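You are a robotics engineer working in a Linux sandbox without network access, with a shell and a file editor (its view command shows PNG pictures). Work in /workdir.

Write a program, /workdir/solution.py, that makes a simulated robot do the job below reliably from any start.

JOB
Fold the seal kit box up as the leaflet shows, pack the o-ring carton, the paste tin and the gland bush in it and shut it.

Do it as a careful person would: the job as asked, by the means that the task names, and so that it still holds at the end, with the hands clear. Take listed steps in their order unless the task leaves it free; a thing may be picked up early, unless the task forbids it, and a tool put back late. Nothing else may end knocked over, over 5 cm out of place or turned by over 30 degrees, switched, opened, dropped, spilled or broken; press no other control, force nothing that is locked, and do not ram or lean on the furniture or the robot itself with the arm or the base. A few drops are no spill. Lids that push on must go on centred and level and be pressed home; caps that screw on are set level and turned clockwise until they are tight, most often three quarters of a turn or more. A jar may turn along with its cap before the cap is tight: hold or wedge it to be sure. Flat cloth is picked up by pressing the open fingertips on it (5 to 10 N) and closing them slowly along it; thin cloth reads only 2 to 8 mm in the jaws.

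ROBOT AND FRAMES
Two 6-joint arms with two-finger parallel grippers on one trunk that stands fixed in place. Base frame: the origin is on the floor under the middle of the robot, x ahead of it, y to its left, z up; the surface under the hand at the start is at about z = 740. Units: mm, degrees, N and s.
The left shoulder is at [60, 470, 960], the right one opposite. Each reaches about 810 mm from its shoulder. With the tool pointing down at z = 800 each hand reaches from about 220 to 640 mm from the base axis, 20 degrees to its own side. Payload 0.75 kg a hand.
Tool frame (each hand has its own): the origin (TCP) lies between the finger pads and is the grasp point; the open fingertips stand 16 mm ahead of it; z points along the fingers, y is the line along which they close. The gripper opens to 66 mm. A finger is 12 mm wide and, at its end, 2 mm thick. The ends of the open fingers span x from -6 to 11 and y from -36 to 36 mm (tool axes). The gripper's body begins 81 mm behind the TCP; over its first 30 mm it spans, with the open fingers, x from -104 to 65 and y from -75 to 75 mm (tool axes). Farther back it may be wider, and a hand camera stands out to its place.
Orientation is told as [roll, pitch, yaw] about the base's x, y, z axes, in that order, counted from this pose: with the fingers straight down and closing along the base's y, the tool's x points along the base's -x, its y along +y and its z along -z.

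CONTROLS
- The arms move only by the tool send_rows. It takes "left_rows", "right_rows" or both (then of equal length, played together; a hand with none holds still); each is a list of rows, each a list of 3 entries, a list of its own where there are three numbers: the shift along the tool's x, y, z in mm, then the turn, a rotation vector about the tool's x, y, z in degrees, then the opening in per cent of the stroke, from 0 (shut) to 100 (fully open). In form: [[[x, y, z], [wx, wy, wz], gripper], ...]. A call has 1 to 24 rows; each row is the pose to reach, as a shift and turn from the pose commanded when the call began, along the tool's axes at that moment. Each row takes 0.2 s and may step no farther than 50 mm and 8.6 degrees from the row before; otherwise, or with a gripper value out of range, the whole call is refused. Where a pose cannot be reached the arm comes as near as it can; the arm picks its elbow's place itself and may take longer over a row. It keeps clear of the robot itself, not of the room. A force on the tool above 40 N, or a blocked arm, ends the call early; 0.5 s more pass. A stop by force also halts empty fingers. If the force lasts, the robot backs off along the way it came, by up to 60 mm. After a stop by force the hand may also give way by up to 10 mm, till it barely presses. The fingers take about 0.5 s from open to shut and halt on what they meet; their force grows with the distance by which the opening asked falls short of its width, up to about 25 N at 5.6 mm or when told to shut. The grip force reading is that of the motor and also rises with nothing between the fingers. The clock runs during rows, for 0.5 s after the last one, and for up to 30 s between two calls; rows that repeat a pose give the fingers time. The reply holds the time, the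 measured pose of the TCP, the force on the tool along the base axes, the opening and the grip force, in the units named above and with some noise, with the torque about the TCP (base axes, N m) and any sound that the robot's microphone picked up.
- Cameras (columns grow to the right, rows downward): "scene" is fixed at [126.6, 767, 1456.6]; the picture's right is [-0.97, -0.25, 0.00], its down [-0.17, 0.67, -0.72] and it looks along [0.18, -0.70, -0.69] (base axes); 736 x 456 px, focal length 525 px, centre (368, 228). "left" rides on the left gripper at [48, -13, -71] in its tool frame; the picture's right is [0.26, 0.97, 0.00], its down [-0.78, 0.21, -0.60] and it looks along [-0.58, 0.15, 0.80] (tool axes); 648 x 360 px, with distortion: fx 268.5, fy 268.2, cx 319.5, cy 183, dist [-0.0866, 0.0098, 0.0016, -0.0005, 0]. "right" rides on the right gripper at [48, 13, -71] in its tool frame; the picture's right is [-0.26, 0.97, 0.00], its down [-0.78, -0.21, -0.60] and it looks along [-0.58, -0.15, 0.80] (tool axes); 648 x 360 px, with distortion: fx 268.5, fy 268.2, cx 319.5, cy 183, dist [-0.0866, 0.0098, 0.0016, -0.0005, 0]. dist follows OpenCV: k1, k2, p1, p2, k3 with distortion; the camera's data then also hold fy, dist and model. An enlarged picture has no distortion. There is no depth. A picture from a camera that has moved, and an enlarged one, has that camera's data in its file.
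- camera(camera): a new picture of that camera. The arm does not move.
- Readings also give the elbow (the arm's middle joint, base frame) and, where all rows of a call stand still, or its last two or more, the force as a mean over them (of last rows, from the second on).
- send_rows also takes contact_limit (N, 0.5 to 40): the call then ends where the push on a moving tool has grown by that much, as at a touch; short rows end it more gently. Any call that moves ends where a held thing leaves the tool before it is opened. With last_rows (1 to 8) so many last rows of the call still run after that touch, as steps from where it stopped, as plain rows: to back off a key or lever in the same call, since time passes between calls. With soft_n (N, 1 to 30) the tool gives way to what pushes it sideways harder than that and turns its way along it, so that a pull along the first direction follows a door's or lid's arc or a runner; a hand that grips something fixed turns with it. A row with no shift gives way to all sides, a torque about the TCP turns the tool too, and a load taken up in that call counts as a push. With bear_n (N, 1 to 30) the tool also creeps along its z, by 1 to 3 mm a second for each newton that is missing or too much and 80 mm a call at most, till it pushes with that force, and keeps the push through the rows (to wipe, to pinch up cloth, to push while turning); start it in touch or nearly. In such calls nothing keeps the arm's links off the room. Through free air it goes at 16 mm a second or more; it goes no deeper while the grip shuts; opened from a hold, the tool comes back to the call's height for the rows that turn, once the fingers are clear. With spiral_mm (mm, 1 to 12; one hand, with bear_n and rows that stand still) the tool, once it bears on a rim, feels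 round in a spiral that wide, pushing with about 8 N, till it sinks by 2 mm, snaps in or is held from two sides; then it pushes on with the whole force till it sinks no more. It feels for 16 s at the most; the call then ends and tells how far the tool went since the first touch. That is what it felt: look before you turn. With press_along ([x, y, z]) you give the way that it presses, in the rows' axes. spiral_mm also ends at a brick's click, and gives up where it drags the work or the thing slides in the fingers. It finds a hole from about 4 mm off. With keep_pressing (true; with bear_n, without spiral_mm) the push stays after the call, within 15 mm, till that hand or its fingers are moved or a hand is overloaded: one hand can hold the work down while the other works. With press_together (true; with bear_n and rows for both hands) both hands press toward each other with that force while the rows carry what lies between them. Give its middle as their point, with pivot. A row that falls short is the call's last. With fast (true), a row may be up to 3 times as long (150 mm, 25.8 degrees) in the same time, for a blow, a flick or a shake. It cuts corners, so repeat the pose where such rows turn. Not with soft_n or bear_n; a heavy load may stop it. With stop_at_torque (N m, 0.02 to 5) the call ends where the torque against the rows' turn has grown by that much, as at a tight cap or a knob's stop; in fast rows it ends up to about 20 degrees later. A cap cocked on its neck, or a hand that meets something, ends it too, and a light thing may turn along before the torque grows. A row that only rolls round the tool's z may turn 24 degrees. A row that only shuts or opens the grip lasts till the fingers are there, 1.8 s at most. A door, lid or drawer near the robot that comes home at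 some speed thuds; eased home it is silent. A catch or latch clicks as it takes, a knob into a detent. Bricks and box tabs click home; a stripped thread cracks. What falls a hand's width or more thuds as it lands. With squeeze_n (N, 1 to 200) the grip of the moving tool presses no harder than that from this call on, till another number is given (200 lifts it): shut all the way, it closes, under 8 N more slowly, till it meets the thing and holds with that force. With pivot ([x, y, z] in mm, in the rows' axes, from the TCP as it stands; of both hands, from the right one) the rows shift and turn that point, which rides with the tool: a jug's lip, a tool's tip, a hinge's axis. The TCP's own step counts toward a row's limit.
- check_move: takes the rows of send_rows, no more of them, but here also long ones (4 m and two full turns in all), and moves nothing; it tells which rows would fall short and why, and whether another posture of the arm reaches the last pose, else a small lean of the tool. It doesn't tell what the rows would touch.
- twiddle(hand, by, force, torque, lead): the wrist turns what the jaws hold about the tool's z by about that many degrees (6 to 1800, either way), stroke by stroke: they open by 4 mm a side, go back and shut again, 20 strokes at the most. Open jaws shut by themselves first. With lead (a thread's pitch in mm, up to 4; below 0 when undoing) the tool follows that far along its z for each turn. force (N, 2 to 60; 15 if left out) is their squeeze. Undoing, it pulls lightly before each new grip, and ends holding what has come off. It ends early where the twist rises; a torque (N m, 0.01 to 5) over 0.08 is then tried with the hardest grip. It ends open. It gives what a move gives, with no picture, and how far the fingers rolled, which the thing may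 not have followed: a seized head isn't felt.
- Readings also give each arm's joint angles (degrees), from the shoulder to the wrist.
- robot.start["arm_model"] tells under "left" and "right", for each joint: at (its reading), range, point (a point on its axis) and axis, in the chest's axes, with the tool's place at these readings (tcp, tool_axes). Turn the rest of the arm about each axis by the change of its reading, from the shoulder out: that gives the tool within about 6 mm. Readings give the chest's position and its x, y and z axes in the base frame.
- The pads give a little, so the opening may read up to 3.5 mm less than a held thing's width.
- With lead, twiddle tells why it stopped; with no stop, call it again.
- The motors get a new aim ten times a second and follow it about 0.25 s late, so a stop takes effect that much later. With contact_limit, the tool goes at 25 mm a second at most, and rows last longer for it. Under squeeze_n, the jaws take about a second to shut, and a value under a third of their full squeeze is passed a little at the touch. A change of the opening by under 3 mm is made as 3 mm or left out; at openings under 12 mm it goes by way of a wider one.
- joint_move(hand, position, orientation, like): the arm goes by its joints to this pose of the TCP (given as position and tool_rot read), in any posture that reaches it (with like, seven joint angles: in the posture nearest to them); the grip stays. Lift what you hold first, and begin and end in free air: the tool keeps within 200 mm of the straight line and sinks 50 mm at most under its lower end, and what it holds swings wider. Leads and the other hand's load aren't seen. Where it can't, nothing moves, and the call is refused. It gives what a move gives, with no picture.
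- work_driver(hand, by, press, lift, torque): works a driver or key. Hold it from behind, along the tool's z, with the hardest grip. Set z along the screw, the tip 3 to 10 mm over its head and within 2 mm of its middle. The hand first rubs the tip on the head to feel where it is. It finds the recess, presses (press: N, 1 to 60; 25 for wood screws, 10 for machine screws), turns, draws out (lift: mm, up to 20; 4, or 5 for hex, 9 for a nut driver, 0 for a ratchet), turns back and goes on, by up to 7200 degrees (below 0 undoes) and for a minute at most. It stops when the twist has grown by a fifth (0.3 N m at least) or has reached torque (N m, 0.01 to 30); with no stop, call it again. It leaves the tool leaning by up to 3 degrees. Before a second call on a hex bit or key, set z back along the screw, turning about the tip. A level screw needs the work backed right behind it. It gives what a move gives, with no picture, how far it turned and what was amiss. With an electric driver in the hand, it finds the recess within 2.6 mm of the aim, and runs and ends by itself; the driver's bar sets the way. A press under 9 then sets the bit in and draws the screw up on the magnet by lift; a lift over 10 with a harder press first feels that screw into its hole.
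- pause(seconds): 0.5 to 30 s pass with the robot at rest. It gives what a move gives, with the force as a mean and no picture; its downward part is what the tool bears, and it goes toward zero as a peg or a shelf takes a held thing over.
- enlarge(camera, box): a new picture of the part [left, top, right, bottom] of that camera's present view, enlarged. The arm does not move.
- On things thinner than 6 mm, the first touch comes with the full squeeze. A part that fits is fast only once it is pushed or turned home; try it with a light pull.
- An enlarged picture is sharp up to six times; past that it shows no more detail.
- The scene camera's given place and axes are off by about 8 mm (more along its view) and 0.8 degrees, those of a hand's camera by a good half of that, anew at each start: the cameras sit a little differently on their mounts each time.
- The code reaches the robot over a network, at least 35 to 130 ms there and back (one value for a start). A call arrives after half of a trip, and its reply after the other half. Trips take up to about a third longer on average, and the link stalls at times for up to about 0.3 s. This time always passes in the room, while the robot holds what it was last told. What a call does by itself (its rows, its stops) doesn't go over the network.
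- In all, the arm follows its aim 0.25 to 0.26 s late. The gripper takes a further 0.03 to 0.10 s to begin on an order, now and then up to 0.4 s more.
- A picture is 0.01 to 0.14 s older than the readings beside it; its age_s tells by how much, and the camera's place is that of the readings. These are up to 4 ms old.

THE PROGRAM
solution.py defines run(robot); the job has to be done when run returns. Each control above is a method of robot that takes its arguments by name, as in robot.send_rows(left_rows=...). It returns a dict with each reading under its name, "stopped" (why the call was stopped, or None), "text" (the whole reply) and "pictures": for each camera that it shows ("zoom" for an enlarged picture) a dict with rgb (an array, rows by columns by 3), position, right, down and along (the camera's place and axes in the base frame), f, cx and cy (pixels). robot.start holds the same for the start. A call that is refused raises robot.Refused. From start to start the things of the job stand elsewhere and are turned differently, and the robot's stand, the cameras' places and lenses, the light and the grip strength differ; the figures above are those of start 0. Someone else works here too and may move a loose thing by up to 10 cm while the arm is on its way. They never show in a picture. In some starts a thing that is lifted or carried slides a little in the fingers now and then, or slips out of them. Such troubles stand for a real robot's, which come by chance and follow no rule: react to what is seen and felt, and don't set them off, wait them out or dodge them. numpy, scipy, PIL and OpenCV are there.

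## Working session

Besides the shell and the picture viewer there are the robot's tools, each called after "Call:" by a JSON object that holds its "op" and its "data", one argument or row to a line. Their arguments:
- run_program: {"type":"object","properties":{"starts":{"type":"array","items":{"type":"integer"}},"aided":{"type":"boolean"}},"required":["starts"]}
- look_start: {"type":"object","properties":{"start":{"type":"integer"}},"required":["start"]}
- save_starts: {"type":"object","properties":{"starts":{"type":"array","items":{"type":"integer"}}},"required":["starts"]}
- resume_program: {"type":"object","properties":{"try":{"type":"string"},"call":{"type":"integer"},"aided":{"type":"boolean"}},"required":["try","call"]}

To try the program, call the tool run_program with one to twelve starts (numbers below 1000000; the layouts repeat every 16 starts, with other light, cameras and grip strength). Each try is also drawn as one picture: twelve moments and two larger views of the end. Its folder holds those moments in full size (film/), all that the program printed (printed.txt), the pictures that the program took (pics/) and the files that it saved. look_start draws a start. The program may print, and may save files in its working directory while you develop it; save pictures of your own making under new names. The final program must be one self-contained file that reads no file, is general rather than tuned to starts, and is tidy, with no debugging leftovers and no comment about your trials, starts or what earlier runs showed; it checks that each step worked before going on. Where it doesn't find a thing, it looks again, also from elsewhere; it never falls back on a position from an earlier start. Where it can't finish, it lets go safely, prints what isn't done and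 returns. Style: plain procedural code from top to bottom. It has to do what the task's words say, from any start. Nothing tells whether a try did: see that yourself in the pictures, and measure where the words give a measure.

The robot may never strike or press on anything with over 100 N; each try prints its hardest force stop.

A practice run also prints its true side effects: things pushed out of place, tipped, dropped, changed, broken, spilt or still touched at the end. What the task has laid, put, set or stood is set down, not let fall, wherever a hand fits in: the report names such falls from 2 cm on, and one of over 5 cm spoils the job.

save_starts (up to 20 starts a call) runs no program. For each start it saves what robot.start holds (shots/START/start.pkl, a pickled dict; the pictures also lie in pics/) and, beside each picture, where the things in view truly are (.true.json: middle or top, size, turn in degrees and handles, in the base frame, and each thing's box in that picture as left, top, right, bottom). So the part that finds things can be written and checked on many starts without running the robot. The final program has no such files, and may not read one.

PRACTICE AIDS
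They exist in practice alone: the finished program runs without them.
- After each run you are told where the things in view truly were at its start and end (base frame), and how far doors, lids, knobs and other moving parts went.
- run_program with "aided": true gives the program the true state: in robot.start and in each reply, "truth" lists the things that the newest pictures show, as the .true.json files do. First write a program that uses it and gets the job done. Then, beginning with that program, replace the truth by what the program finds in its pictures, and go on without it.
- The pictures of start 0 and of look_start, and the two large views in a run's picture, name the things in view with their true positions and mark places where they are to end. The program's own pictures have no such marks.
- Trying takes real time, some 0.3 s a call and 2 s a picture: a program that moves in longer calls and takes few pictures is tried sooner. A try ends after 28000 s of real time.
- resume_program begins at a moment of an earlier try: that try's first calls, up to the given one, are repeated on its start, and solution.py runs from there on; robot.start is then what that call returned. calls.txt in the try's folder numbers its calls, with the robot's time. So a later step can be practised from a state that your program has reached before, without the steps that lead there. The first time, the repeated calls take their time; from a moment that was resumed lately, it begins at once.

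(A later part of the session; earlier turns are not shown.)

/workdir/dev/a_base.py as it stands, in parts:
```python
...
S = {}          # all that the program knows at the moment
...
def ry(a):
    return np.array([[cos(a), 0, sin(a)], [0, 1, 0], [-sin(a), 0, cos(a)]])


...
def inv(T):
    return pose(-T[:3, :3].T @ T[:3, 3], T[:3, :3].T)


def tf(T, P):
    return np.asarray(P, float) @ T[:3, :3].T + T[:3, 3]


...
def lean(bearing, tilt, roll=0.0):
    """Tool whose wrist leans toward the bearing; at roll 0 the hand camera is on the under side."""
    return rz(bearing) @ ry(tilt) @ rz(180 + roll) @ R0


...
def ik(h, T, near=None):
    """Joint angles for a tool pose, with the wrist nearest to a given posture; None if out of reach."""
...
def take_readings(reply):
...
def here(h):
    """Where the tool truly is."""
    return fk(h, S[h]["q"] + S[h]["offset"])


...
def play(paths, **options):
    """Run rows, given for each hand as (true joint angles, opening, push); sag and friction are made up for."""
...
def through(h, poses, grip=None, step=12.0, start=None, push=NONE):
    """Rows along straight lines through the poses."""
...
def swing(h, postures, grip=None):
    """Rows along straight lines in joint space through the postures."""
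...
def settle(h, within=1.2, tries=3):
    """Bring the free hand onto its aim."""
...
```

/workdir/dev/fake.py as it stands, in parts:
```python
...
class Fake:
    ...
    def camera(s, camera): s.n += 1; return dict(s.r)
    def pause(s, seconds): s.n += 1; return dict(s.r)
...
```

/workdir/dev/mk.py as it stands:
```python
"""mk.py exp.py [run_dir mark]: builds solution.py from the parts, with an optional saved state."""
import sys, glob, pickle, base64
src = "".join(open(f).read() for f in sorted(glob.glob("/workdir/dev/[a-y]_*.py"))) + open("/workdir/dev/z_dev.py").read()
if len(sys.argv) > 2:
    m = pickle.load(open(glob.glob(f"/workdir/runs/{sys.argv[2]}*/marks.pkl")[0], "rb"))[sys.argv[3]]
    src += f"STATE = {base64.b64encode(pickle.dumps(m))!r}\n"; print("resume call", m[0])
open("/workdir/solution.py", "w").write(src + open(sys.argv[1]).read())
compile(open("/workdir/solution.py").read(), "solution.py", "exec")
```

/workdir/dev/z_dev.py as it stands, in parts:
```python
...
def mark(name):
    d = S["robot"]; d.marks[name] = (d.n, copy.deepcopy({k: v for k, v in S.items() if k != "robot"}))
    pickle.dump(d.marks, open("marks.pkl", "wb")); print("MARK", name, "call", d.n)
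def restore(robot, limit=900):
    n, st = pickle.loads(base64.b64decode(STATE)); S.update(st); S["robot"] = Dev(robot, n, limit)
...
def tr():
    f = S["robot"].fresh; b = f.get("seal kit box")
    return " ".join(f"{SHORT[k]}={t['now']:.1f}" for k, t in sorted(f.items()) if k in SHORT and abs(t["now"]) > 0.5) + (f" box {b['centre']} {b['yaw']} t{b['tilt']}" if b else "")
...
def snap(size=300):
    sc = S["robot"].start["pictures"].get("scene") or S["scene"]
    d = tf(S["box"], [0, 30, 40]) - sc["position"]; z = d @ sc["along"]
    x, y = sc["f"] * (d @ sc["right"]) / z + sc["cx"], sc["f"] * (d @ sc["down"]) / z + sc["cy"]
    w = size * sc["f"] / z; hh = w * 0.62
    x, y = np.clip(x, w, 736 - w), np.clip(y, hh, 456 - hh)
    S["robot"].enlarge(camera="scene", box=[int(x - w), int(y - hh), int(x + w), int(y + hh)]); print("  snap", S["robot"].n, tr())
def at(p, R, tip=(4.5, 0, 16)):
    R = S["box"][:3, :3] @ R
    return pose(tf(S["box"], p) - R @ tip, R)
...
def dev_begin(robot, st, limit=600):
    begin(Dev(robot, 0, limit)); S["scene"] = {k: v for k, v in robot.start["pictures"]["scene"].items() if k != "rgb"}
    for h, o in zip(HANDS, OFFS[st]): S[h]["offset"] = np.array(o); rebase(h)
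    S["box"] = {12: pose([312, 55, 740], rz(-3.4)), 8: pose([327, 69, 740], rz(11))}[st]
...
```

Call:
{"op": "resume_program", "data": {
  "try": "018_start12",
  "call": 7,
  "aided": true
}}

```text
start 12: the program ran to its end; ended at 46 s after 24 calls; force stops 0; side effects: kit box is still touched; picture: runs/022_start12/film.png
truly, at the start (base frame, mm): seal kit box middle [312.0, 55.0, 741.0], turned -3.0 degrees; o-ring carton middle [492.0, -113.0, 750.0], turned -86.0 degrees; seal kit box inside top [312.0, 57.0, 743.0], turned -3.0 degrees; paste tin middle [343.0, -240.0, 749.0], turned -52.0 degrees; gland bush middle [261.0, -166.0, 750.0], turned -93.0 degrees; jack ram middle [432.0, -407.0, 820.0], turned -90.0 degrees; seal kit box inner wall middle [302.0, -109.0, 741.0], turned to -0.0 degrees (shut 90.0, open 0.0); seal kit box wall top middle [304.0, -81.0, 741.0], turned to -0.0 degrees (shut 90.0, open 0.0); wiper ring middle [344.0, -409.0, 769.0], turned -90.0 degrees; seal kit box right front ear middle [417.0, -58.0, 741.0], turned to -0.0 degrees (shut 90.0, open 0.0); seal kit box front wall middle [306.0, -52.0, 741.0], turned to -0.0 degrees (shut 90.0, open 0.0); seal kit box left side middle [200.0, 62.0, 741.0], turned to -0.0 degrees (shut 90.0, open 0.0); seal kit box back wall middle [318.0, 162.0, 741.0], turned to -0.0 degrees (shut 90.0, open 0.0); oil tank middle [512.0, -417.0, 808.0], turned -90.0 degrees; seal kit box left front ear middle [194.0, -46.0, 741.0], turned to -0.0 degrees (shut 90.0, open 0.0); seal kit box left back ear middle [206.0, 168.0, 741.0], turned to 0.0 degrees (shut 90.0, open 0.0)
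truly, at the end (base frame, mm): seal kit box middle [307.0, 56.0, 741.0], turned -3.0 degrees; o-ring carton middle [492.0, -113.0, 750.0], turned -86.0 degrees; seal kit box inside top [307.0, 58.0, 743.0], turned -3.0 degrees; paste tin middle [343.0, -240.0, 749.0], turned -52.0 degrees; gland bush middle [261.0, -166.0, 750.0], turned -93.0 degrees; seal kit box right side middle [419.0, 51.0, 746.0], turned to 10.1 degrees (shut 90.0, open 0.0); seal kit box right back ear middle [424.0, 157.0, 746.0], turned to 0.0 degrees (shut 90.0, open 0.0); seal kit box back wall middle [312.0, 163.0, 741.0], turned to 0.0 degrees (shut 90.0, open 0.0); seal kit box right front ear middle [413.0, -57.0, 746.0], turned to 0.0 degrees (shut 90.0, open 0.0); seal kit box front wall middle [302.0, -51.0, 742.0], turned to 0.1 degrees (shut 90.0, open 0.0); seal kit box right lid wing middle [419.0, 263.0, 742.0], turned to 0.0 degrees (shut 90.0, open 0.0); seal kit box wall top middle [300.0, -80.0, 742.0], turned to 0.0 degrees (shut 90.0, open 0.0); seal kit box lid middle [317.0, 265.0, 741.0], turned to -0.0 degrees (shut 90.0, open 0.0); seal kit box left side middle [195.0, 62.0, 742.0], turned to 0.0 degrees (shut 90.0, open 0.0); seal kit box inner wall middle [299.0, -108.0, 742.0], turned to -0.0 degrees (shut 90.0, open 0.0); seal kit box left back ear middle [200.0, 168.0, 742.0], turned to 0.0 degrees (shut 90.0, open 0.0)
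truly, parts that move: seal kit box inner wall turns from 90 (shut) to 0 (open) degrees: -0 at the start, -0 to -0 on the way, -0 at the end; seal kit box wall top turns from 90 (shut) to 0 (open) degrees: -0 at the start, -0 to -0 on the way, 0 at the end; seal kit box right front ear turns from 90 (shut) to 0 (open) degrees: -0 at the start, -0 to -0 on the way, 0 at the end; seal kit box front wall turns from 90 (shut) to 0 (open) degrees: -0 at the start, -0 to 0.1 on the way, 0.1 at the end; seal kit box left side turns from 90 (shut) to 0 (open) degrees: -0 at the start, -0 to -0 on the way, 0 at the end; seal kit box back wall turns from 90 (shut) to 0 (open) degrees: -0 at the start, -0 to -0 on the way, 0 at the end; seal kit box left front ear turns from 90 (shut) to 0 (open) degrees: -0 at the start, -0 to -0 on the way, -0 at the end; seal kit box left back ear turns from 90 (shut) to 0 (open) degrees: 0 at the start, 0 to 0 on the way, 0 at the end
press a 0.0 outer in flap [53.05, 31.03, -1.62] inner [74.5 31.4  5.3] w 65.1 g 0.0 F [ 1.5 -0.6 26.4]
squeeze a 0.1 outer in flap [52.51, 31.35, -1.62] inner [75.7 31.6  5.2] w 63.4 g 9.9 F [ 4.3 -2.6 26. ]
3 a 3.3 outer in flap [52.98, 31.39, -1.4] inner [76.1 31.7  5.5] w 63.4 g 9.5 F [ 0.8  0.4 16.5]
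6 a 7.1 outer in flap [52.52, 31.47, -1.73] inner [75.7 31.8  5.3] w 63.2 g 10.1 F [ 6.5 -3.  17.2]
9 a 10.8 outer in flap [52.61, 31.76, -1.78] inner [75.7 32.   5.4] w 63.1 g 9.7 F [ 5.9 -4.7 16.7]
pause a 10.9 outer in flap [52.55, 31.75, -1.7] inner [75.7 32.   5.5] w 63.1 g 9.8 F [ 6.4 -4.4 16.1]
12 a 14.4 outer in flap [52.17, 31.75, -2.01] inner [75.6 31.9  5.2] w 62.7 g 9.8 F [ 7.2 -5.1 15.5]
14 a 16.9 outer in flap [52.1, 31.93, -1.73] inner [75.5 32.   5.3] w 62.5 g 9.7 F [ 7.1 -5.2 15.5]
16 a 19.2 outer in flap [52.28, 32.11, -1.89] inner [75.7 32.2  5.4] w 62.3 g 9.9 F [ 6.7 -5.2 16.2]
pause a 19.2 outer in flap [52.1, 32.26, -1.79] inner [75.8 32.2  5.4] w 62.1 g 9.7 F [ 5.  -2.  15.5]
17 a 20.2 outer in flap [52.11, 32.22, -1.81] inner [75.7 32.2  5.4] w 62.1 g 10.0 F [ 5.3 -3.5 16.8]
18 a 21.4 outer in flap [51.7, 32.28, -1.66] inner [75.3 32.3  5.3] w 62.0 g 9.6 F [ 5.3 -5.6 16.6]
19 a 22.7 outer in flap [51.69, 32.32, -1.65] inner [75.3 32.3  5.4] w 61.9 g 9.3 F [ 4.9 -3.3 18.4]
20 a 23.9 outer in flap [51.69, 32.17, -1.6] inner [75.2 32.1  5.4] w 61.8 g 9.9 F [ 3.9 -2.4 16.6]
pause a 23.9 outer in flap [51.59, 32.27, -1.56] inner [75.1 32.2  5.4] w 61.8 g 10.2 F [ 4.1 -3.  15.8]
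21 a 25.0 outer in flap [51.56, 32.22, -1.6] inner [75.2 32.1  5.5] w 61.6 g 9.3 F [ 5.8 -3.7 16.2]
22 a 26.0 outer in flap [51.43, 32.22, -1.59] inner [75.2 32.2  5.4] w 61.4 g 9.5 F [ 6.2 -5.2 16.4]
24 a 25.8 outer in flap [50.84, 32.71, 0.25] inner [79.1 32.6  6.1] w 56.7 g 5.4 F [ 5.8 -2.7 11.5]
26 a 10.1 outer in flap [24.45, 32.57, 9.07] inner [79.9 32.7  5.5] w 31.3 g 0.1 F [-0.9 -0.4 14.3]
#31 open l at [73.2 33.5  5.7] err [-0.2  2.8  0.2] F [0.7 1.3 2.7] w 65.9 | far=10.1 box [307.0, 56.0, 741.0] -3.0 t0
```

View /workdir/tmp/leaf0.png

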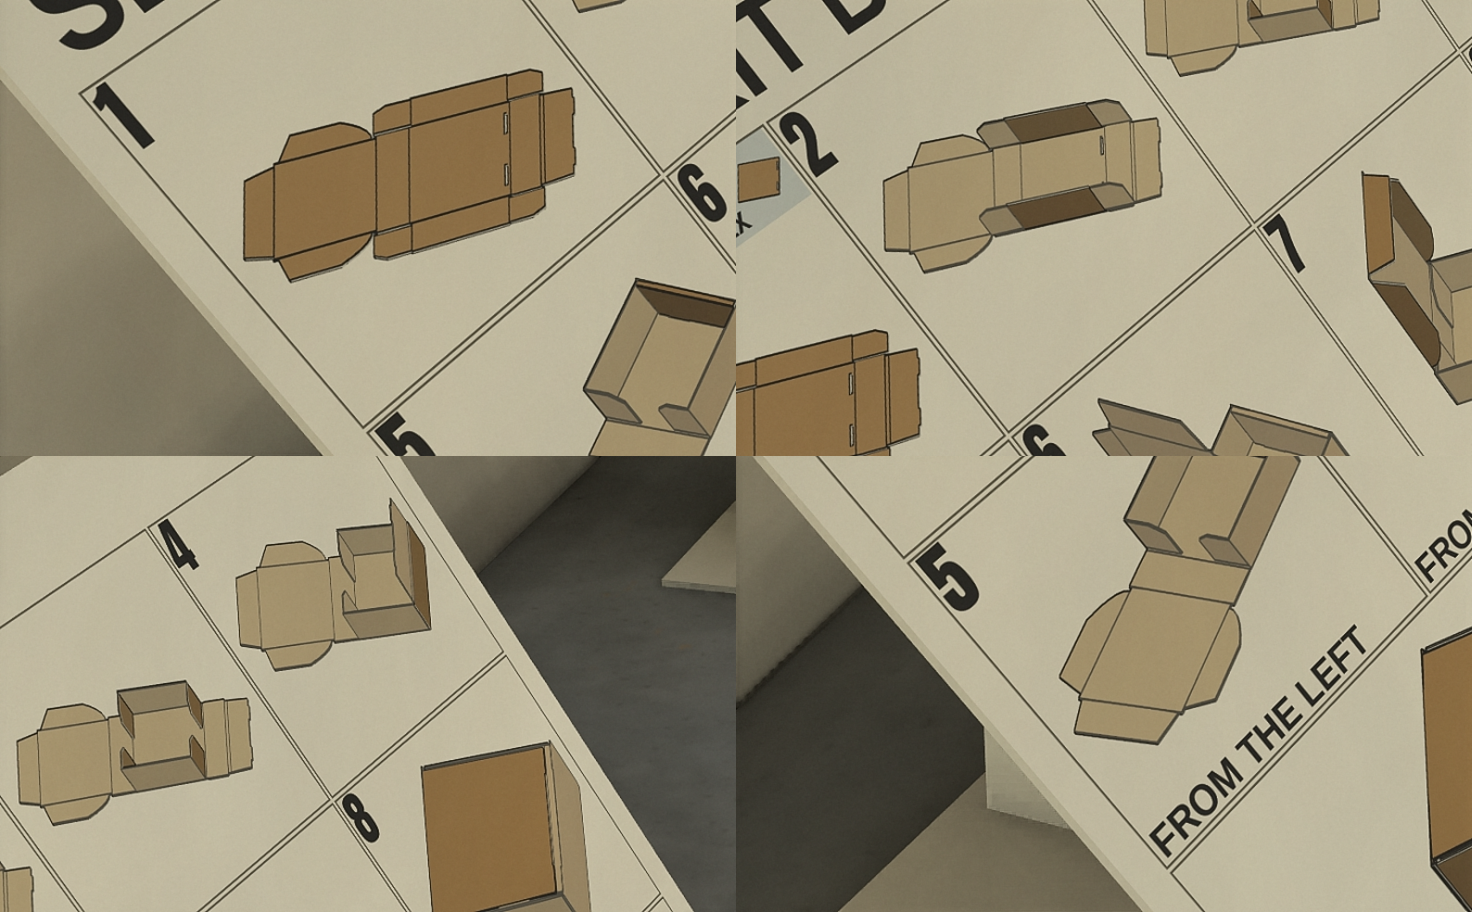

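```bash
cd /workdir; cat > dev/x10.py <<'E'
def run(robot):
    dev_begin(robot, 12); B = S["box"][:3, :3]; h = "left"; v = 30
    w = 55.0; g = w / 0.66
    R = lean(0, 3.5, 90); inn = lambda w: (4.5, -w / 2, 16)
    p = np.array([85.5, v, 5.3])
    def sh(t):
        T = inv(S["box"]) @ here(h); w = S[h]["width"] / 2; a = S["robot"].truth.get("right side", {"now": 0})["now"]; o = tf(T, [4.5, w, 16]) - [86.5, 0, 3.8]
        print(S["robot"].n, t, "outer in flap", (ry(a) @ o).round(2).tolist(), "inner", tf(T, [4.5, -w, 16]), "w", 2 * w, "g", S["robot"].last.get("left_gripper_force"), "F", B.T @ S[h]["force"], tr())
    def row(t, grip, f, w, dz=0):
        T = at(p + [0, 0, dz], lean(0, 3.5 - t, 90), inn(w)); F = np.array([0, 0, -f])
        return (ik(h, T, S[h]["aim"]), grip, np.r_[F, np.cross(T[:3, :3] @ [0, -w / 2, 0], F) / 1000])
    play({h: swing(h, [ik(h, at(p + [0, 0, 60], R, inn(w)))], g)})
    play({h: through(h, [at(p + [0, 0, 8], R, inn(w))])}); settle(h, 0.8); sh("over")
    play({h: [row(0, g, 0, w, 4), row(0, g, 2, w)]}); sh("down")
    S["robot"].camera(camera=h); mark("down")
    P = 18
    play({h: [row(0, g, 8, w), row(0, g, P, w)]}); sh("press")
    play({h: [row(0, 0, P, 52)] * 5}, squeeze_n=12); sh("squeeze")
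    for t0 in range(0, 54, 9):
        play({h: [row(t, 0, P, S[h]["width"]) for t in (t0 + 3, t0 + 6, t0 + 9)]}); sh(t0 + 9); t = t0 + 9
        if S[h]["width"] < 40: break
    S["robot"].camera(camera=h); snap()
    play({h: [row(t, 100, 6, w) for w in (55, 60, 66, 66)]}); sh("open"); mark("open")
E
python3 dev/mk.py dev/x10.py && timeout 60 python3 dev/fake.py 12 2>&1| cut -c1-150 | tail -3
```

```text
10 open outer in flap [64.7, 30.0, 7.83] inner [85.5 30.   5.3] w 66.0 g 0.1 F [0.3 0.5 0.3]  box [312.0, 55.0, 741.0] -3.0 t0
MARK open call 10
calls 10
```

Call:
{"op": "run_program", "data": {
  "starts": [12],
  "aided": true
}}

```text
start 12: the program ran to its end; ended at 22 s after 17 calls; force stops 0; side effects: kit box is still touched; kit box right side is still touched; picture: runs/023_start12/film.png
truly, at the start (base frame, mm): seal kit box middle [312.0, 55.0, 741.0], turned -3.0 degrees; o-ring carton middle [492.0, -113.0, 750.0], turned -86.0 degrees; seal kit box inside top [312.0, 57.0, 743.0], turned -3.0 degrees; paste tin middle [343.0, -240.0, 749.0], turned -52.0 degrees; gland bush middle [261.0, -166.0, 750.0], turned -93.0 degrees; jack ram middle [432.0, -407.0, 820.0], turned -90.0 degrees; seal kit box inner wall middle [302.0, -109.0, 741.0], turned to -0.0 degrees (shut 90.0, open 0.0); seal kit box wall top middle [304.0, -81.0, 741.0], turned to -0.0 degrees (shut 90.0, open 0.0); wiper ring middle [344.0, -409.0, 769.0], turned -90.0 degrees; seal kit box right front ear middle [417.0, -58.0, 741.0], turned to -0.0 degrees (shut 90.0, open 0.0); seal kit box front wall middle [306.0, -52.0, 741.0], turned to -0.0 degrees (shut 90.0, open 0.0); seal kit box left side middle [200.0, 62.0, 741.0], turned to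 -0.0 degrees (shut 90.0, open 0.0); seal kit box back wall middle [318.0, 162.0, 741.0], turned to -0.0 degrees (shut 90.0, open 0.0); oil tank middle [512.0, -417.0, 808.0], turned -90.0 degrees; seal kit box left front ear middle [194.0, -46.0, 741.0], turned to -0.0 degrees (shut 90.0, open 0.0); seal kit box left back ear middle [206.0, 168.0, 741.0], turned to 0.0 degrees (shut 90.0, open 0.0)
truly, at the end (base frame, mm): seal kit box middle [312.0, 56.0, 741.0], turned -3.0 degrees; o-ring carton middle [492.0, -113.0, 750.0], turned -86.0 degrees; seal kit box inside top [312.0, 57.0, 743.0], turned -3.0 degrees; paste tin middle [343.0, -240.0, 749.0], turned -52.0 degrees; gland bush middle [261.0, -166.0, 750.0], turned -93.0 degrees; seal kit box right side middle [423.0, 50.0, 747.0], turned to 11.6 degrees (shut 90.0, open 0.0); seal kit box right back ear middle [428.0, 157.0, 747.0], turned to 0.0 degrees (shut 90.0, open 0.0); seal kit box back wall middle [317.0, 163.0, 742.0], turned to 0.0 degrees (shut 90.0, open 0.0); seal kit box right front ear middle [418.0, -57.0, 747.0], turned to 0.0 degrees (shut 90.0, open 0.0); seal kit box front wall middle [307.0, -51.0, 742.0], turned to 0.1 degrees (shut 90.0, open 0.0); seal kit box right lid wing middle [423.0, 263.0, 742.0], turned to 0.0 degrees (shut 90.0, open 0.0); seal kit box wall top middle [305.0, -80.0, 742.0], turned to -0.0 degrees (shut 90.0, open 0.0); seal kit box lid middle [321.0, 265.0, 742.0], turned to -0.0 degrees (shut 90.0, open 0.0); seal kit box left side middle [200.0, 61.0, 742.0], turned to -0.0 degrees (shut 90.0, open 0.0); seal kit box inner wall middle [304.0, -109.0, 742.0], turned to -0.0 degrees (shut 90.0, open 0.0); seal kit box left back ear middle [205.0,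 168.0, 742.0], turned to 0.0 degrees (shut 90.0, open 0.0)
truly, parts that move: seal kit box inner wall turns from 90 (shut) to 0 (open) degrees: -0 at the start, -0 to -0 on the way, -0 at the end; seal kit box wall top turns from 90 (shut) to 0 (open) degrees: -0 at the start, -0 to -0 on the way, -0 at the end; seal kit box right front ear turns from 90 (shut) to 0 (open) degrees: -0 at the start, -0 to -0 on the way, 0 at the end; seal kit box front wall turns from 90 (shut) to 0 (open) degrees: -0 at the start, -0 to 0.1 on the way, 0.1 at the end; seal kit box left side turns from 90 (shut) to 0 (open) degrees: -0 at the start, -0 to -0 on the way, -0 at the end; seal kit box back wall turns from 90 (shut) to 0 (open) degrees: -0 at the start, -0 to -0 on the way, 0 at the end; seal kit box left front ear turns from 90 (shut) to 0 (open) degrees: -0 at the start, -0 to -0 on the way, -0 at the end; seal kit box left back ear turns from 90 (shut) to 0 (open) degrees: 0 at the start, 0 to 0 on the way, 0 at the end
5 over outer in flap [53.34, 31.44, 3.69] inner [84.9 31.4 10.9] w 55.0 g 0.0 F [ 4.9 -4.8 -0.1]  box [312.0, 55.0, 741.0] -3.0 t0
6 down outer in flap [53.87, 31.99, -1.55] inner [85.8 31.8  5.4] w 54.7 g 0.1 F [-0.9 -0.2  8.6]  box [312.0, 55.0, 741.0] -3.0 t0
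MARK down call 7
8 press outer in flap [54.05, 32.08, -1.49] inner [86.3 32.   5.1] w 54.3 g 0.0 F [-6.4  3.9 23.7]  box [312.0, 55.0, 741.0] -3.0 t0
9 squeeze outer in flap [52.34, 32.18, -1.42] inner [87.  32.   5.2] w 51.9 g 9.6 F [ 3.6 -2.  17.1]  box [312.0, 55.0, 741.0] -3.0 t0
10 9 outer in flap [52.13, 32.31, -1.49] inner [86.9 32.2  5.4] w 51.6 g 9.4 F [ 6.1 -4.  14.8] far=9.0 box [312.0, 55.0, 741.0] -3.0 t0
11 18 outer in flap [51.87, 32.6, -1.86] inner [86.8 32.4  5.4] w 51.2 g 10.3 F [ 4.8 -3.1 14.5] far=18.3 box [312.0, 55.0, 741.0] -3.0 t0
12 27 outer in flap [51.91, 33.02, -1.65] inner [89.  32.4  5.8] w 48.8 g 9.2 F [ 7.1 -5.  14.2] far=26.1 box [312.0, 55.0, 741.0] -3.0 t0
13 36 outer in flap [51.49, 33.39, -1.37] inner [89.1 32.5  5.9] w 48.2 g 9.8 F [ 6.5 -5.1 13. ] far=34.4 box [312.0, 55.0, 741.0] -3.0 t0
14 45 outer in flap [19.32, 33.29, 9.05] inner [91.  33.4  5.8] w 16.6 g 0.0 F [-0.8 -1.4 15.6] far=11.6 box [313.0, 55.0, 741.0] -3.0 t0
  snap 16 far=11.6 box [314.0, 55.0, 741.0] -3.0 t0
17 open outer in flap [58.87, 34.14, 34.13] inner [88.5 33.8  5.7] w 65.3 g 0.0 F [-0.6  1.6  3.1] far=11.6 box [312.0, 56.0, 741.0] -3.0 t0
MARK open call 17
```

```bash
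cd /workdir; cat > dev/x11.py <<'E'
def run(robot):
    restore(robot, 400); B = S["box"][:3, :3]; h = "left"; v = 30
    w = 55.0; g = w / 0.66
    inn = lambda w: (4.5, -w / 2, 16)
    p = np.array([87.5, v + 1, 5.3])
    def sh(t):
        T = inv(S["box"]) @ here(h); w = S[h]["width"] / 2; a = S["robot"].truth.get("right side", {"now": 0})["now"]; o = tf(T, [4.5, w, 16]) - [86.5, 0, 3.8]
        print(S["robot"].n, t, "outer in flap", (ry(a) @ o).round(1).tolist(), "inner", tf(T, [4.5, -w, 16]), "w", 2 * w, "g", S["robot"].last.get("left_gripper_force"), "F", B.T @ S[h]["force"], tr())
    def row(t, grip, f, w, dz=0):
        T = at(p + [0, 0, dz], lean(0, 3.5 - t, 90), inn(w)); F = np.array([0, 0, -f])
        return (ik(h, T, S[h]["aim"]), grip, np.r_[F, np.cross(T[:3, :3] @ [0, -w / 2, 0], F) / 1000])
    P = 20
    play({h: [row(0, g, 8, w), row(0, g, P, w)]}); sh("press")
    play({h: [row(0, 0, P, 52)] * 5}, squeeze_n=15); sh("squeeze")
    play({h: [row(t, 0, P, 51) for t in range(3, 31, 3)]}); sh(30)
    play({h: [row(t, 0, P, 50) for t in (27, 24, 21, 18)]}); sh(18)
    play({h: [row(18, g, 8, w) for w in (52, 55, 55)]}); sh("open")
    play({h: [row(t, g, 8, 55) for t in (12, 6, 3)]}); sh("back"); mark("set")
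    play({h: [row(3, g, P, 55)] + [row(3, 0, P, 50)] * 5}, squeeze_n=15); sh("squeeze")
    for t0 in range(3, 48, 9):
        play({h: [row(t, 0, P, S[h]["width"]) for t in (t0 + 3, t0 + 6, t0 + 9)]}); sh(t0 + 9); t = t0 + 9
        if S[h]["width"] < 30: break
    play({h: [row(t, 0, P, S[h]["width"]) for t in (t - 4, t - 8, t - 12)]}); sh(t - 12)
    play({h: [row(t - 12, g, 8, w) for w in (52, 55, 55)]}); sh("open")
    play({h: [row(t, g, 8, 55) for t in (30, 24, 18, 12, 6, 3)]}); sh("back"); mark("half")
    for w in (45, 38, 30, 22, 15, 8):
        play({h: [row(3.5, (w - 3) / 0.66, 12, w)] * 2}, squeeze_n=200); sh(w)
    play({h: [row(3.5, 0, 6, 3)] * 3}); sh("shut"); S["robot"].camera(camera=h); snap(); mark("up")
    for t in (10, 17, 24, 31):
        play({h: [row(t, 0, 6, 3)]}); sh(t)
    play({h: [row(t, 0, 3, 3) for t in (25, 19, 13)]}); sh(13)
    play({h: [row(13, 50, 0, 3, 5)] * 3}); sh("open")
    take_readings(S["robot"].pause(seconds=20)); sh("wait"); mark("done")
E
python3 dev/mk.py dev/x11.py 023 down
```

```text
resume call 7
```

Call:
{"op": "resume_program", "data": {
  "try": "023_start12",
  "call": 7,
  "aided": true
}}

```text
start 12: the program ran to its end; ended at 62 s after 28 calls; force stops 0; side effects: none; picture: runs/024_start12/film.png
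truly, at the start (base frame, mm): seal kit box middle [312.0, 55.0, 741.0], turned -3.0 degrees; o-ring carton middle [492.0, -113.0, 750.0], turned -86.0 degrees; seal kit box inside top [312.0, 57.0, 743.0], turned -3.0 degrees; paste tin middle [343.0, -240.0, 749.0], turned -52.0 degrees; gland bush middle [261.0, -166.0, 750.0], turned -93.0 degrees; jack ram middle [432.0, -407.0, 820.0], turned -90.0 degrees; seal kit box inner wall middle [302.0, -109.0, 741.0], turned to -0.0 degrees (shut 90.0, open 0.0); seal kit box wall top middle [304.0, -81.0, 741.0], turned to -0.0 degrees (shut 90.0, open 0.0); wiper ring middle [344.0, -409.0, 769.0], turned -90.0 degrees; seal kit box right front ear middle [417.0, -58.0, 741.0], turned to -0.0 degrees (shut 90.0, open 0.0); seal kit box front wall middle [306.0, -52.0, 741.0], turned to -0.0 degrees (shut 90.0, open 0.0); seal kit box left side middle [200.0, 62.0, 741.0], turned to -0.0 degrees (shut 90.0, open 0.0); seal kit box back wall middle [318.0, 162.0, 741.0], turned to -0.0 degrees (shut 90.0, open 0.0); oil tank middle [512.0, -417.0, 808.0], turned -90.0 degrees; seal kit box left front ear middle [194.0, -46.0, 741.0], turned to -0.0 degrees (shut 90.0, open 0.0); seal kit box left back ear middle [206.0, 168.0, 741.0], turned to 0.0 degrees (shut 90.0, open 0.0)
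truly, at the end (base frame, mm): seal kit box middle [299.0, 56.0, 742.0], turned -2.0 degrees; o-ring carton middle [492.0, -113.0, 750.0], turned -86.0 degrees; seal kit box inside top [299.0, 58.0, 743.0], turned -2.0 degrees; paste tin middle [343.0, -240.0, 749.0], turned -52.0 degrees; gland bush middle [261.0, -166.0, 750.0], turned -93.0 degrees; seal kit box right side middle [411.0, 52.0, 742.0], turned to 0.1 degrees (shut 90.0, open 0.0); seal kit box right back ear middle [415.0, 159.0, 742.0], turned to 0.2 degrees (shut 90.0, open 0.0); seal kit box back wall middle [303.0, 163.0, 741.0], turned to -0.0 degrees (shut 90.0, open 0.0); seal kit box right front ear middle [407.0, -55.0, 742.0], turned to 0.1 degrees (shut 90.0, open 0.0); seal kit box front wall middle [295.0, -51.0, 742.0], turned to 0.0 degrees (shut 90.0, open 0.0); seal kit box right lid wing middle [409.0, 265.0, 742.0], turned to 0.0 degrees (shut 90.0, open 0.0); seal kit box wall top middle [294.0, -80.0, 742.0], turned to -0.0 degrees (shut 90.0, open 0.0); seal kit box lid middle [307.0, 265.0, 741.0], turned to 0.0 degrees (shut 90.0, open 0.0); seal kit box left side middle [187.0, 60.0, 742.0], turned to 0.0 degrees (shut 90.0, open 0.0); seal kit box inner wall middle [293.0, -108.0, 742.0], turned to -0.0 degrees (shut 90.0, open 0.0); seal kit box left back ear middle [191.0, 167.0, 742.0], turned to 0.0 degrees (shut 90.0, open 0.0)
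truly, parts that move: seal kit box inner wall turns from 90 (shut) to 0 (open) degrees: -0 at the start, -0 to -0 on the way, -0 at the end; seal kit box wall top turns from 90 (shut) to 0 (open) degrees: -0 at the start, -0 to -0 on the way, -0 at the end; seal kit box right front ear turns from 90 (shut) to 0 (open) degrees: -0 at the start, -0 to 0.1 on the way, 0.1 at the end; seal kit box front wall turns from 90 (shut) to 0 (open) degrees: -0 at the start, -0 to 0.1 on the way, 0 at the end; seal kit box left side turns from 90 (shut) to 0 (open) degrees: -0 at the start, -0 to -0 on the way, 0 at the end; seal kit box back wall turns from 90 (shut) to 0 (open) degrees: -0 at the start, -0 to -0 on the way, -0 at the end; seal kit box left front ear turns from 90 (shut) to 0 (open) degrees: -0 at the start, -0 to -0 on the way, -0 at the end; seal kit box left back ear turns from 90 (shut) to 0 (open) degrees: 0 at the start, 0 to 0 on the way, 0 at the end
, 35.1, 0.8] inner [91.8 34.8  5.3] w 47.6 g 13.0 F [ 8.1 -4.8 15.8] far=8.6 box [314.0, 55.0, 741.0] -3.0 t0
16 21 outer in flap [27.6, 34.9, 7.5] inner [94.7 34.9  5.6] w 20.2 g 0.0 F [ 1.   0.2 18. ]  box [315.0, 55.0, 742.0] -3.0 t0
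17 9 outer in flap [10.4, 34.3, 1.3] inner [96.9 34.3  5.1] w 0.0 g 9.3 F [-6.9  7.4 24.5]  box [318.0, 56.0, 742.0] -4.0 t0
18 open outer in flap [56.1, 35.7, 6.1] inner [87.6 35.5  5.3] w 55.2 g 0.7 F [-8.4  8.8 14.2]  box [310.0, 57.0, 741.0] -3.0 t0
19 back outer in flap [56.4, 34.8, 0.7] inner [87.7 34.7  5.2] w 55.2 g 0.1 F [-7.3  6.9 11.2]  box [310.0, 57.0, 741.0] -3.0 t0
MARK half call 19
20 45 outer in flap [50.4, 34.7, 1.3] inner [93.3 34.6  5.3] w 43.6 g 4.6 F [ 8.1 -6.  10.1] far=0.7 box [311.0, 56.0, 741.0] -3.0 t0
21 38 outer in flap [42.9, 35.4, 2.0] inner [95.4 35.1  5.2] w 34.1 g 0.1 F [ 8.8 -7.2  7.9]  box [310.0, 56.0, 741.0] -3.0 t0
22 30 outer in flap [35.5, 35.4, 1.7] inner [95.7 35.1  5.2] w 26.3 g 0.0 F [ 8.9 -6.3  8.6]  box [310.0, 56.0, 741.0] -3.0 t0
23 22 outer in flap [27.4, 35.5, 1.6] inner [95.3 35.2  5.1] w 18.6 g 0.0 F [ 9.8 -6.4  7.9]  box [309.0, 56.0, 741.0] -3.0 t0
24 15 outer in flap [19.3, 36.5, 1.4] inner [94.7 36.3  5.1] w 11.1 g 0.1 F [10.  -6.2  7. ]  box [309.0, 57.0, 741.0] -3.0 t0
25 8 outer in flap [14.2, 36.3, 1.7] inner [95.  36.2  5.4] w 5.7 g 0.1 F [10.1 -5.5  8.3]  box [309.0, 57.0, 741.0] -3.0 t0
26 shut outer in flap [8.6, 36.1, 1.4] inner [95.1 36.1  5.2] w 0.0 g 25.6 F [ 8.9 -4.8  2.3]  box [309.0, 57.0, 741.0] -3.0 t0
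  snap 28  box [309.0, 57.0, 741.0] -3.0 t0
MARK up call 28
29 10 outer in flap [7.5, 36.4, 1.2] inner [94.  36.4  5. ] w 0.0 g 25.7 F [ 7.  -4.3  3.1]  box [308.0, 57.0, 741.0] -3.0 t0
30 17 outer in flap [7.1, 36.3, 1.4] inner [93.6 36.3  5.2] w 0.0 g 25.6 F [ 6.9 -4.4  4.7]  box [308.0, 57.0, 741.0] -3.0 t0
31 24 outer in flap [6.8, 36.3, 1.6] inner [93.3 36.3  5.4] w 0.0 g 25.8 F [ 6.3 -4.8  4.1]  box [308.0, 57.0, 741.0] -3.0 t0
32 31 outer in flap [6.1, 36.3, 1.4] inner [92.6 36.3  5.2] w 0.0 g 25.9 F [ 6.  -3.9  3.2]  box [308.0, 57.0, 741.0] -3.0 t0
33 13 outer in flap [1.3, 31.9, 1.2] inner [87.8 31.9  5. ] w 0.0 g 25.2 F [-6.4  5.8  7.7]  box [305.0, 57.0, 741.0] -3.0 t0
34 open outer in flap [22.1, 34.6, 7.1] inner [76.1 34.3  5.4] w 33.0 g 0.2 F [ 2.9 -1.3 -4. ]  box [299.0, 56.0, 742.0] -2.0 t0
35 wait outer in flap [22.1, 32.3, 11.3] inner [76.1 32.   9.5] w 33.0 g 0.0 F [ 2.4 -2.3 -2.2]  box [299.0, 56.0, 742.0] -2.0 t0
MARK done call 35
```

```bash
cd /workdir; head -14 runs/024_start12/printed.txt | cut -c1-220
```

```text
8 press outer in flap [54.2, 32.0, -1.4] inner [86.7 32.   5.3] w 54.1 g 0.1 F [-2.8 -0.4 26.7]  box [312.0, 55.0, 741.0] -3.0 t0
9 squeeze outer in flap [52.8, 32.1, -1.4] inner [87.9 32.1  5.2] w 51.5 g 12.5 F [ 4.5 -3.3 19.2]  box [313.0, 55.0, 741.0] -3.0 t0
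10 30 outer in flap [22.2, 33.4, 8.2] inner [94.9 33.4  5.4] w 15.3 g 0.1 F [ 1.  -1.6 12.8]  box [316.0, 57.0, 741.0] -4.0 t0
11 18 outer in flap [14.0, 32.2, 1.5] inner [100.5  32.2   5.3] w 0.0 g 18.1 F [-12.4   9.7  24.5]  box [322.0, 56.0, 742.0] -4.0 t0
12 open outer in flap [59.4, 36.9, 15.2] inner [93.4 36.3  5.2] w 54.3 g 0.1 F [-0.2  3.5  5.4]  box [315.0, 56.0, 741.0] -3.0 t0
13 back outer in flap [60.0, 34.5, 1.1] inner [91.9 34.2  5. ] w 54.6 g 0.0 F [-3.6  5.1 10.2]  box [314.0, 56.0, 741.0] -3.0 t0
MARK set call 13
14 squeeze outer in flap [53.3, 34.7, 1.5] inner [92.2 34.3  5.2] w 47.6 g 13.5 F [ 7.2 -5.5 16.5]  box [314.0, 55.0, 741.0] -3.0 t0
15 12 outer in flap [53.0, 35.1, 0.8] inner [91.8 34.8  5.3] w 47.6 g 13.0 F [ 8.1 -4.8 15.8] far=8.6 box [314.0, 55.0, 741.0] -3.0 t0
16 21 outer in flap [27.6, 34.9, 7.5] inner [94.7 34.9  5.6] w 20.2 g 0.0 F [ 1.   0.2 18. ]  box [315.0, 55.0, 742.0] -3.0 t0
17 9 outer in flap [10.4, 34.3, 1.3] inner [96.9 34.3  5.1] w 0.0 g 9.3 F [-6.9  7.4 24.5]  box [318.0, 56.0, 742.0] -4.0 t0
18 open outer in flap [56.1, 35.7, 6.1] inner [87.6 35.5  5.3] w 55.2 g 0.7 F [-8.4  8.8 14.2]  box [310.0, 57.0, 741.0] -3.0 t0
19 back outer in flap [56.4, 34.8, 0.7] inner [87.7 34.7  5.2] w 55.2 g 0.1 F [-7.3  6.9 11.2]  box [310.0, 57.0, 741.0] -3.0 t0
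MARK half call 19
```

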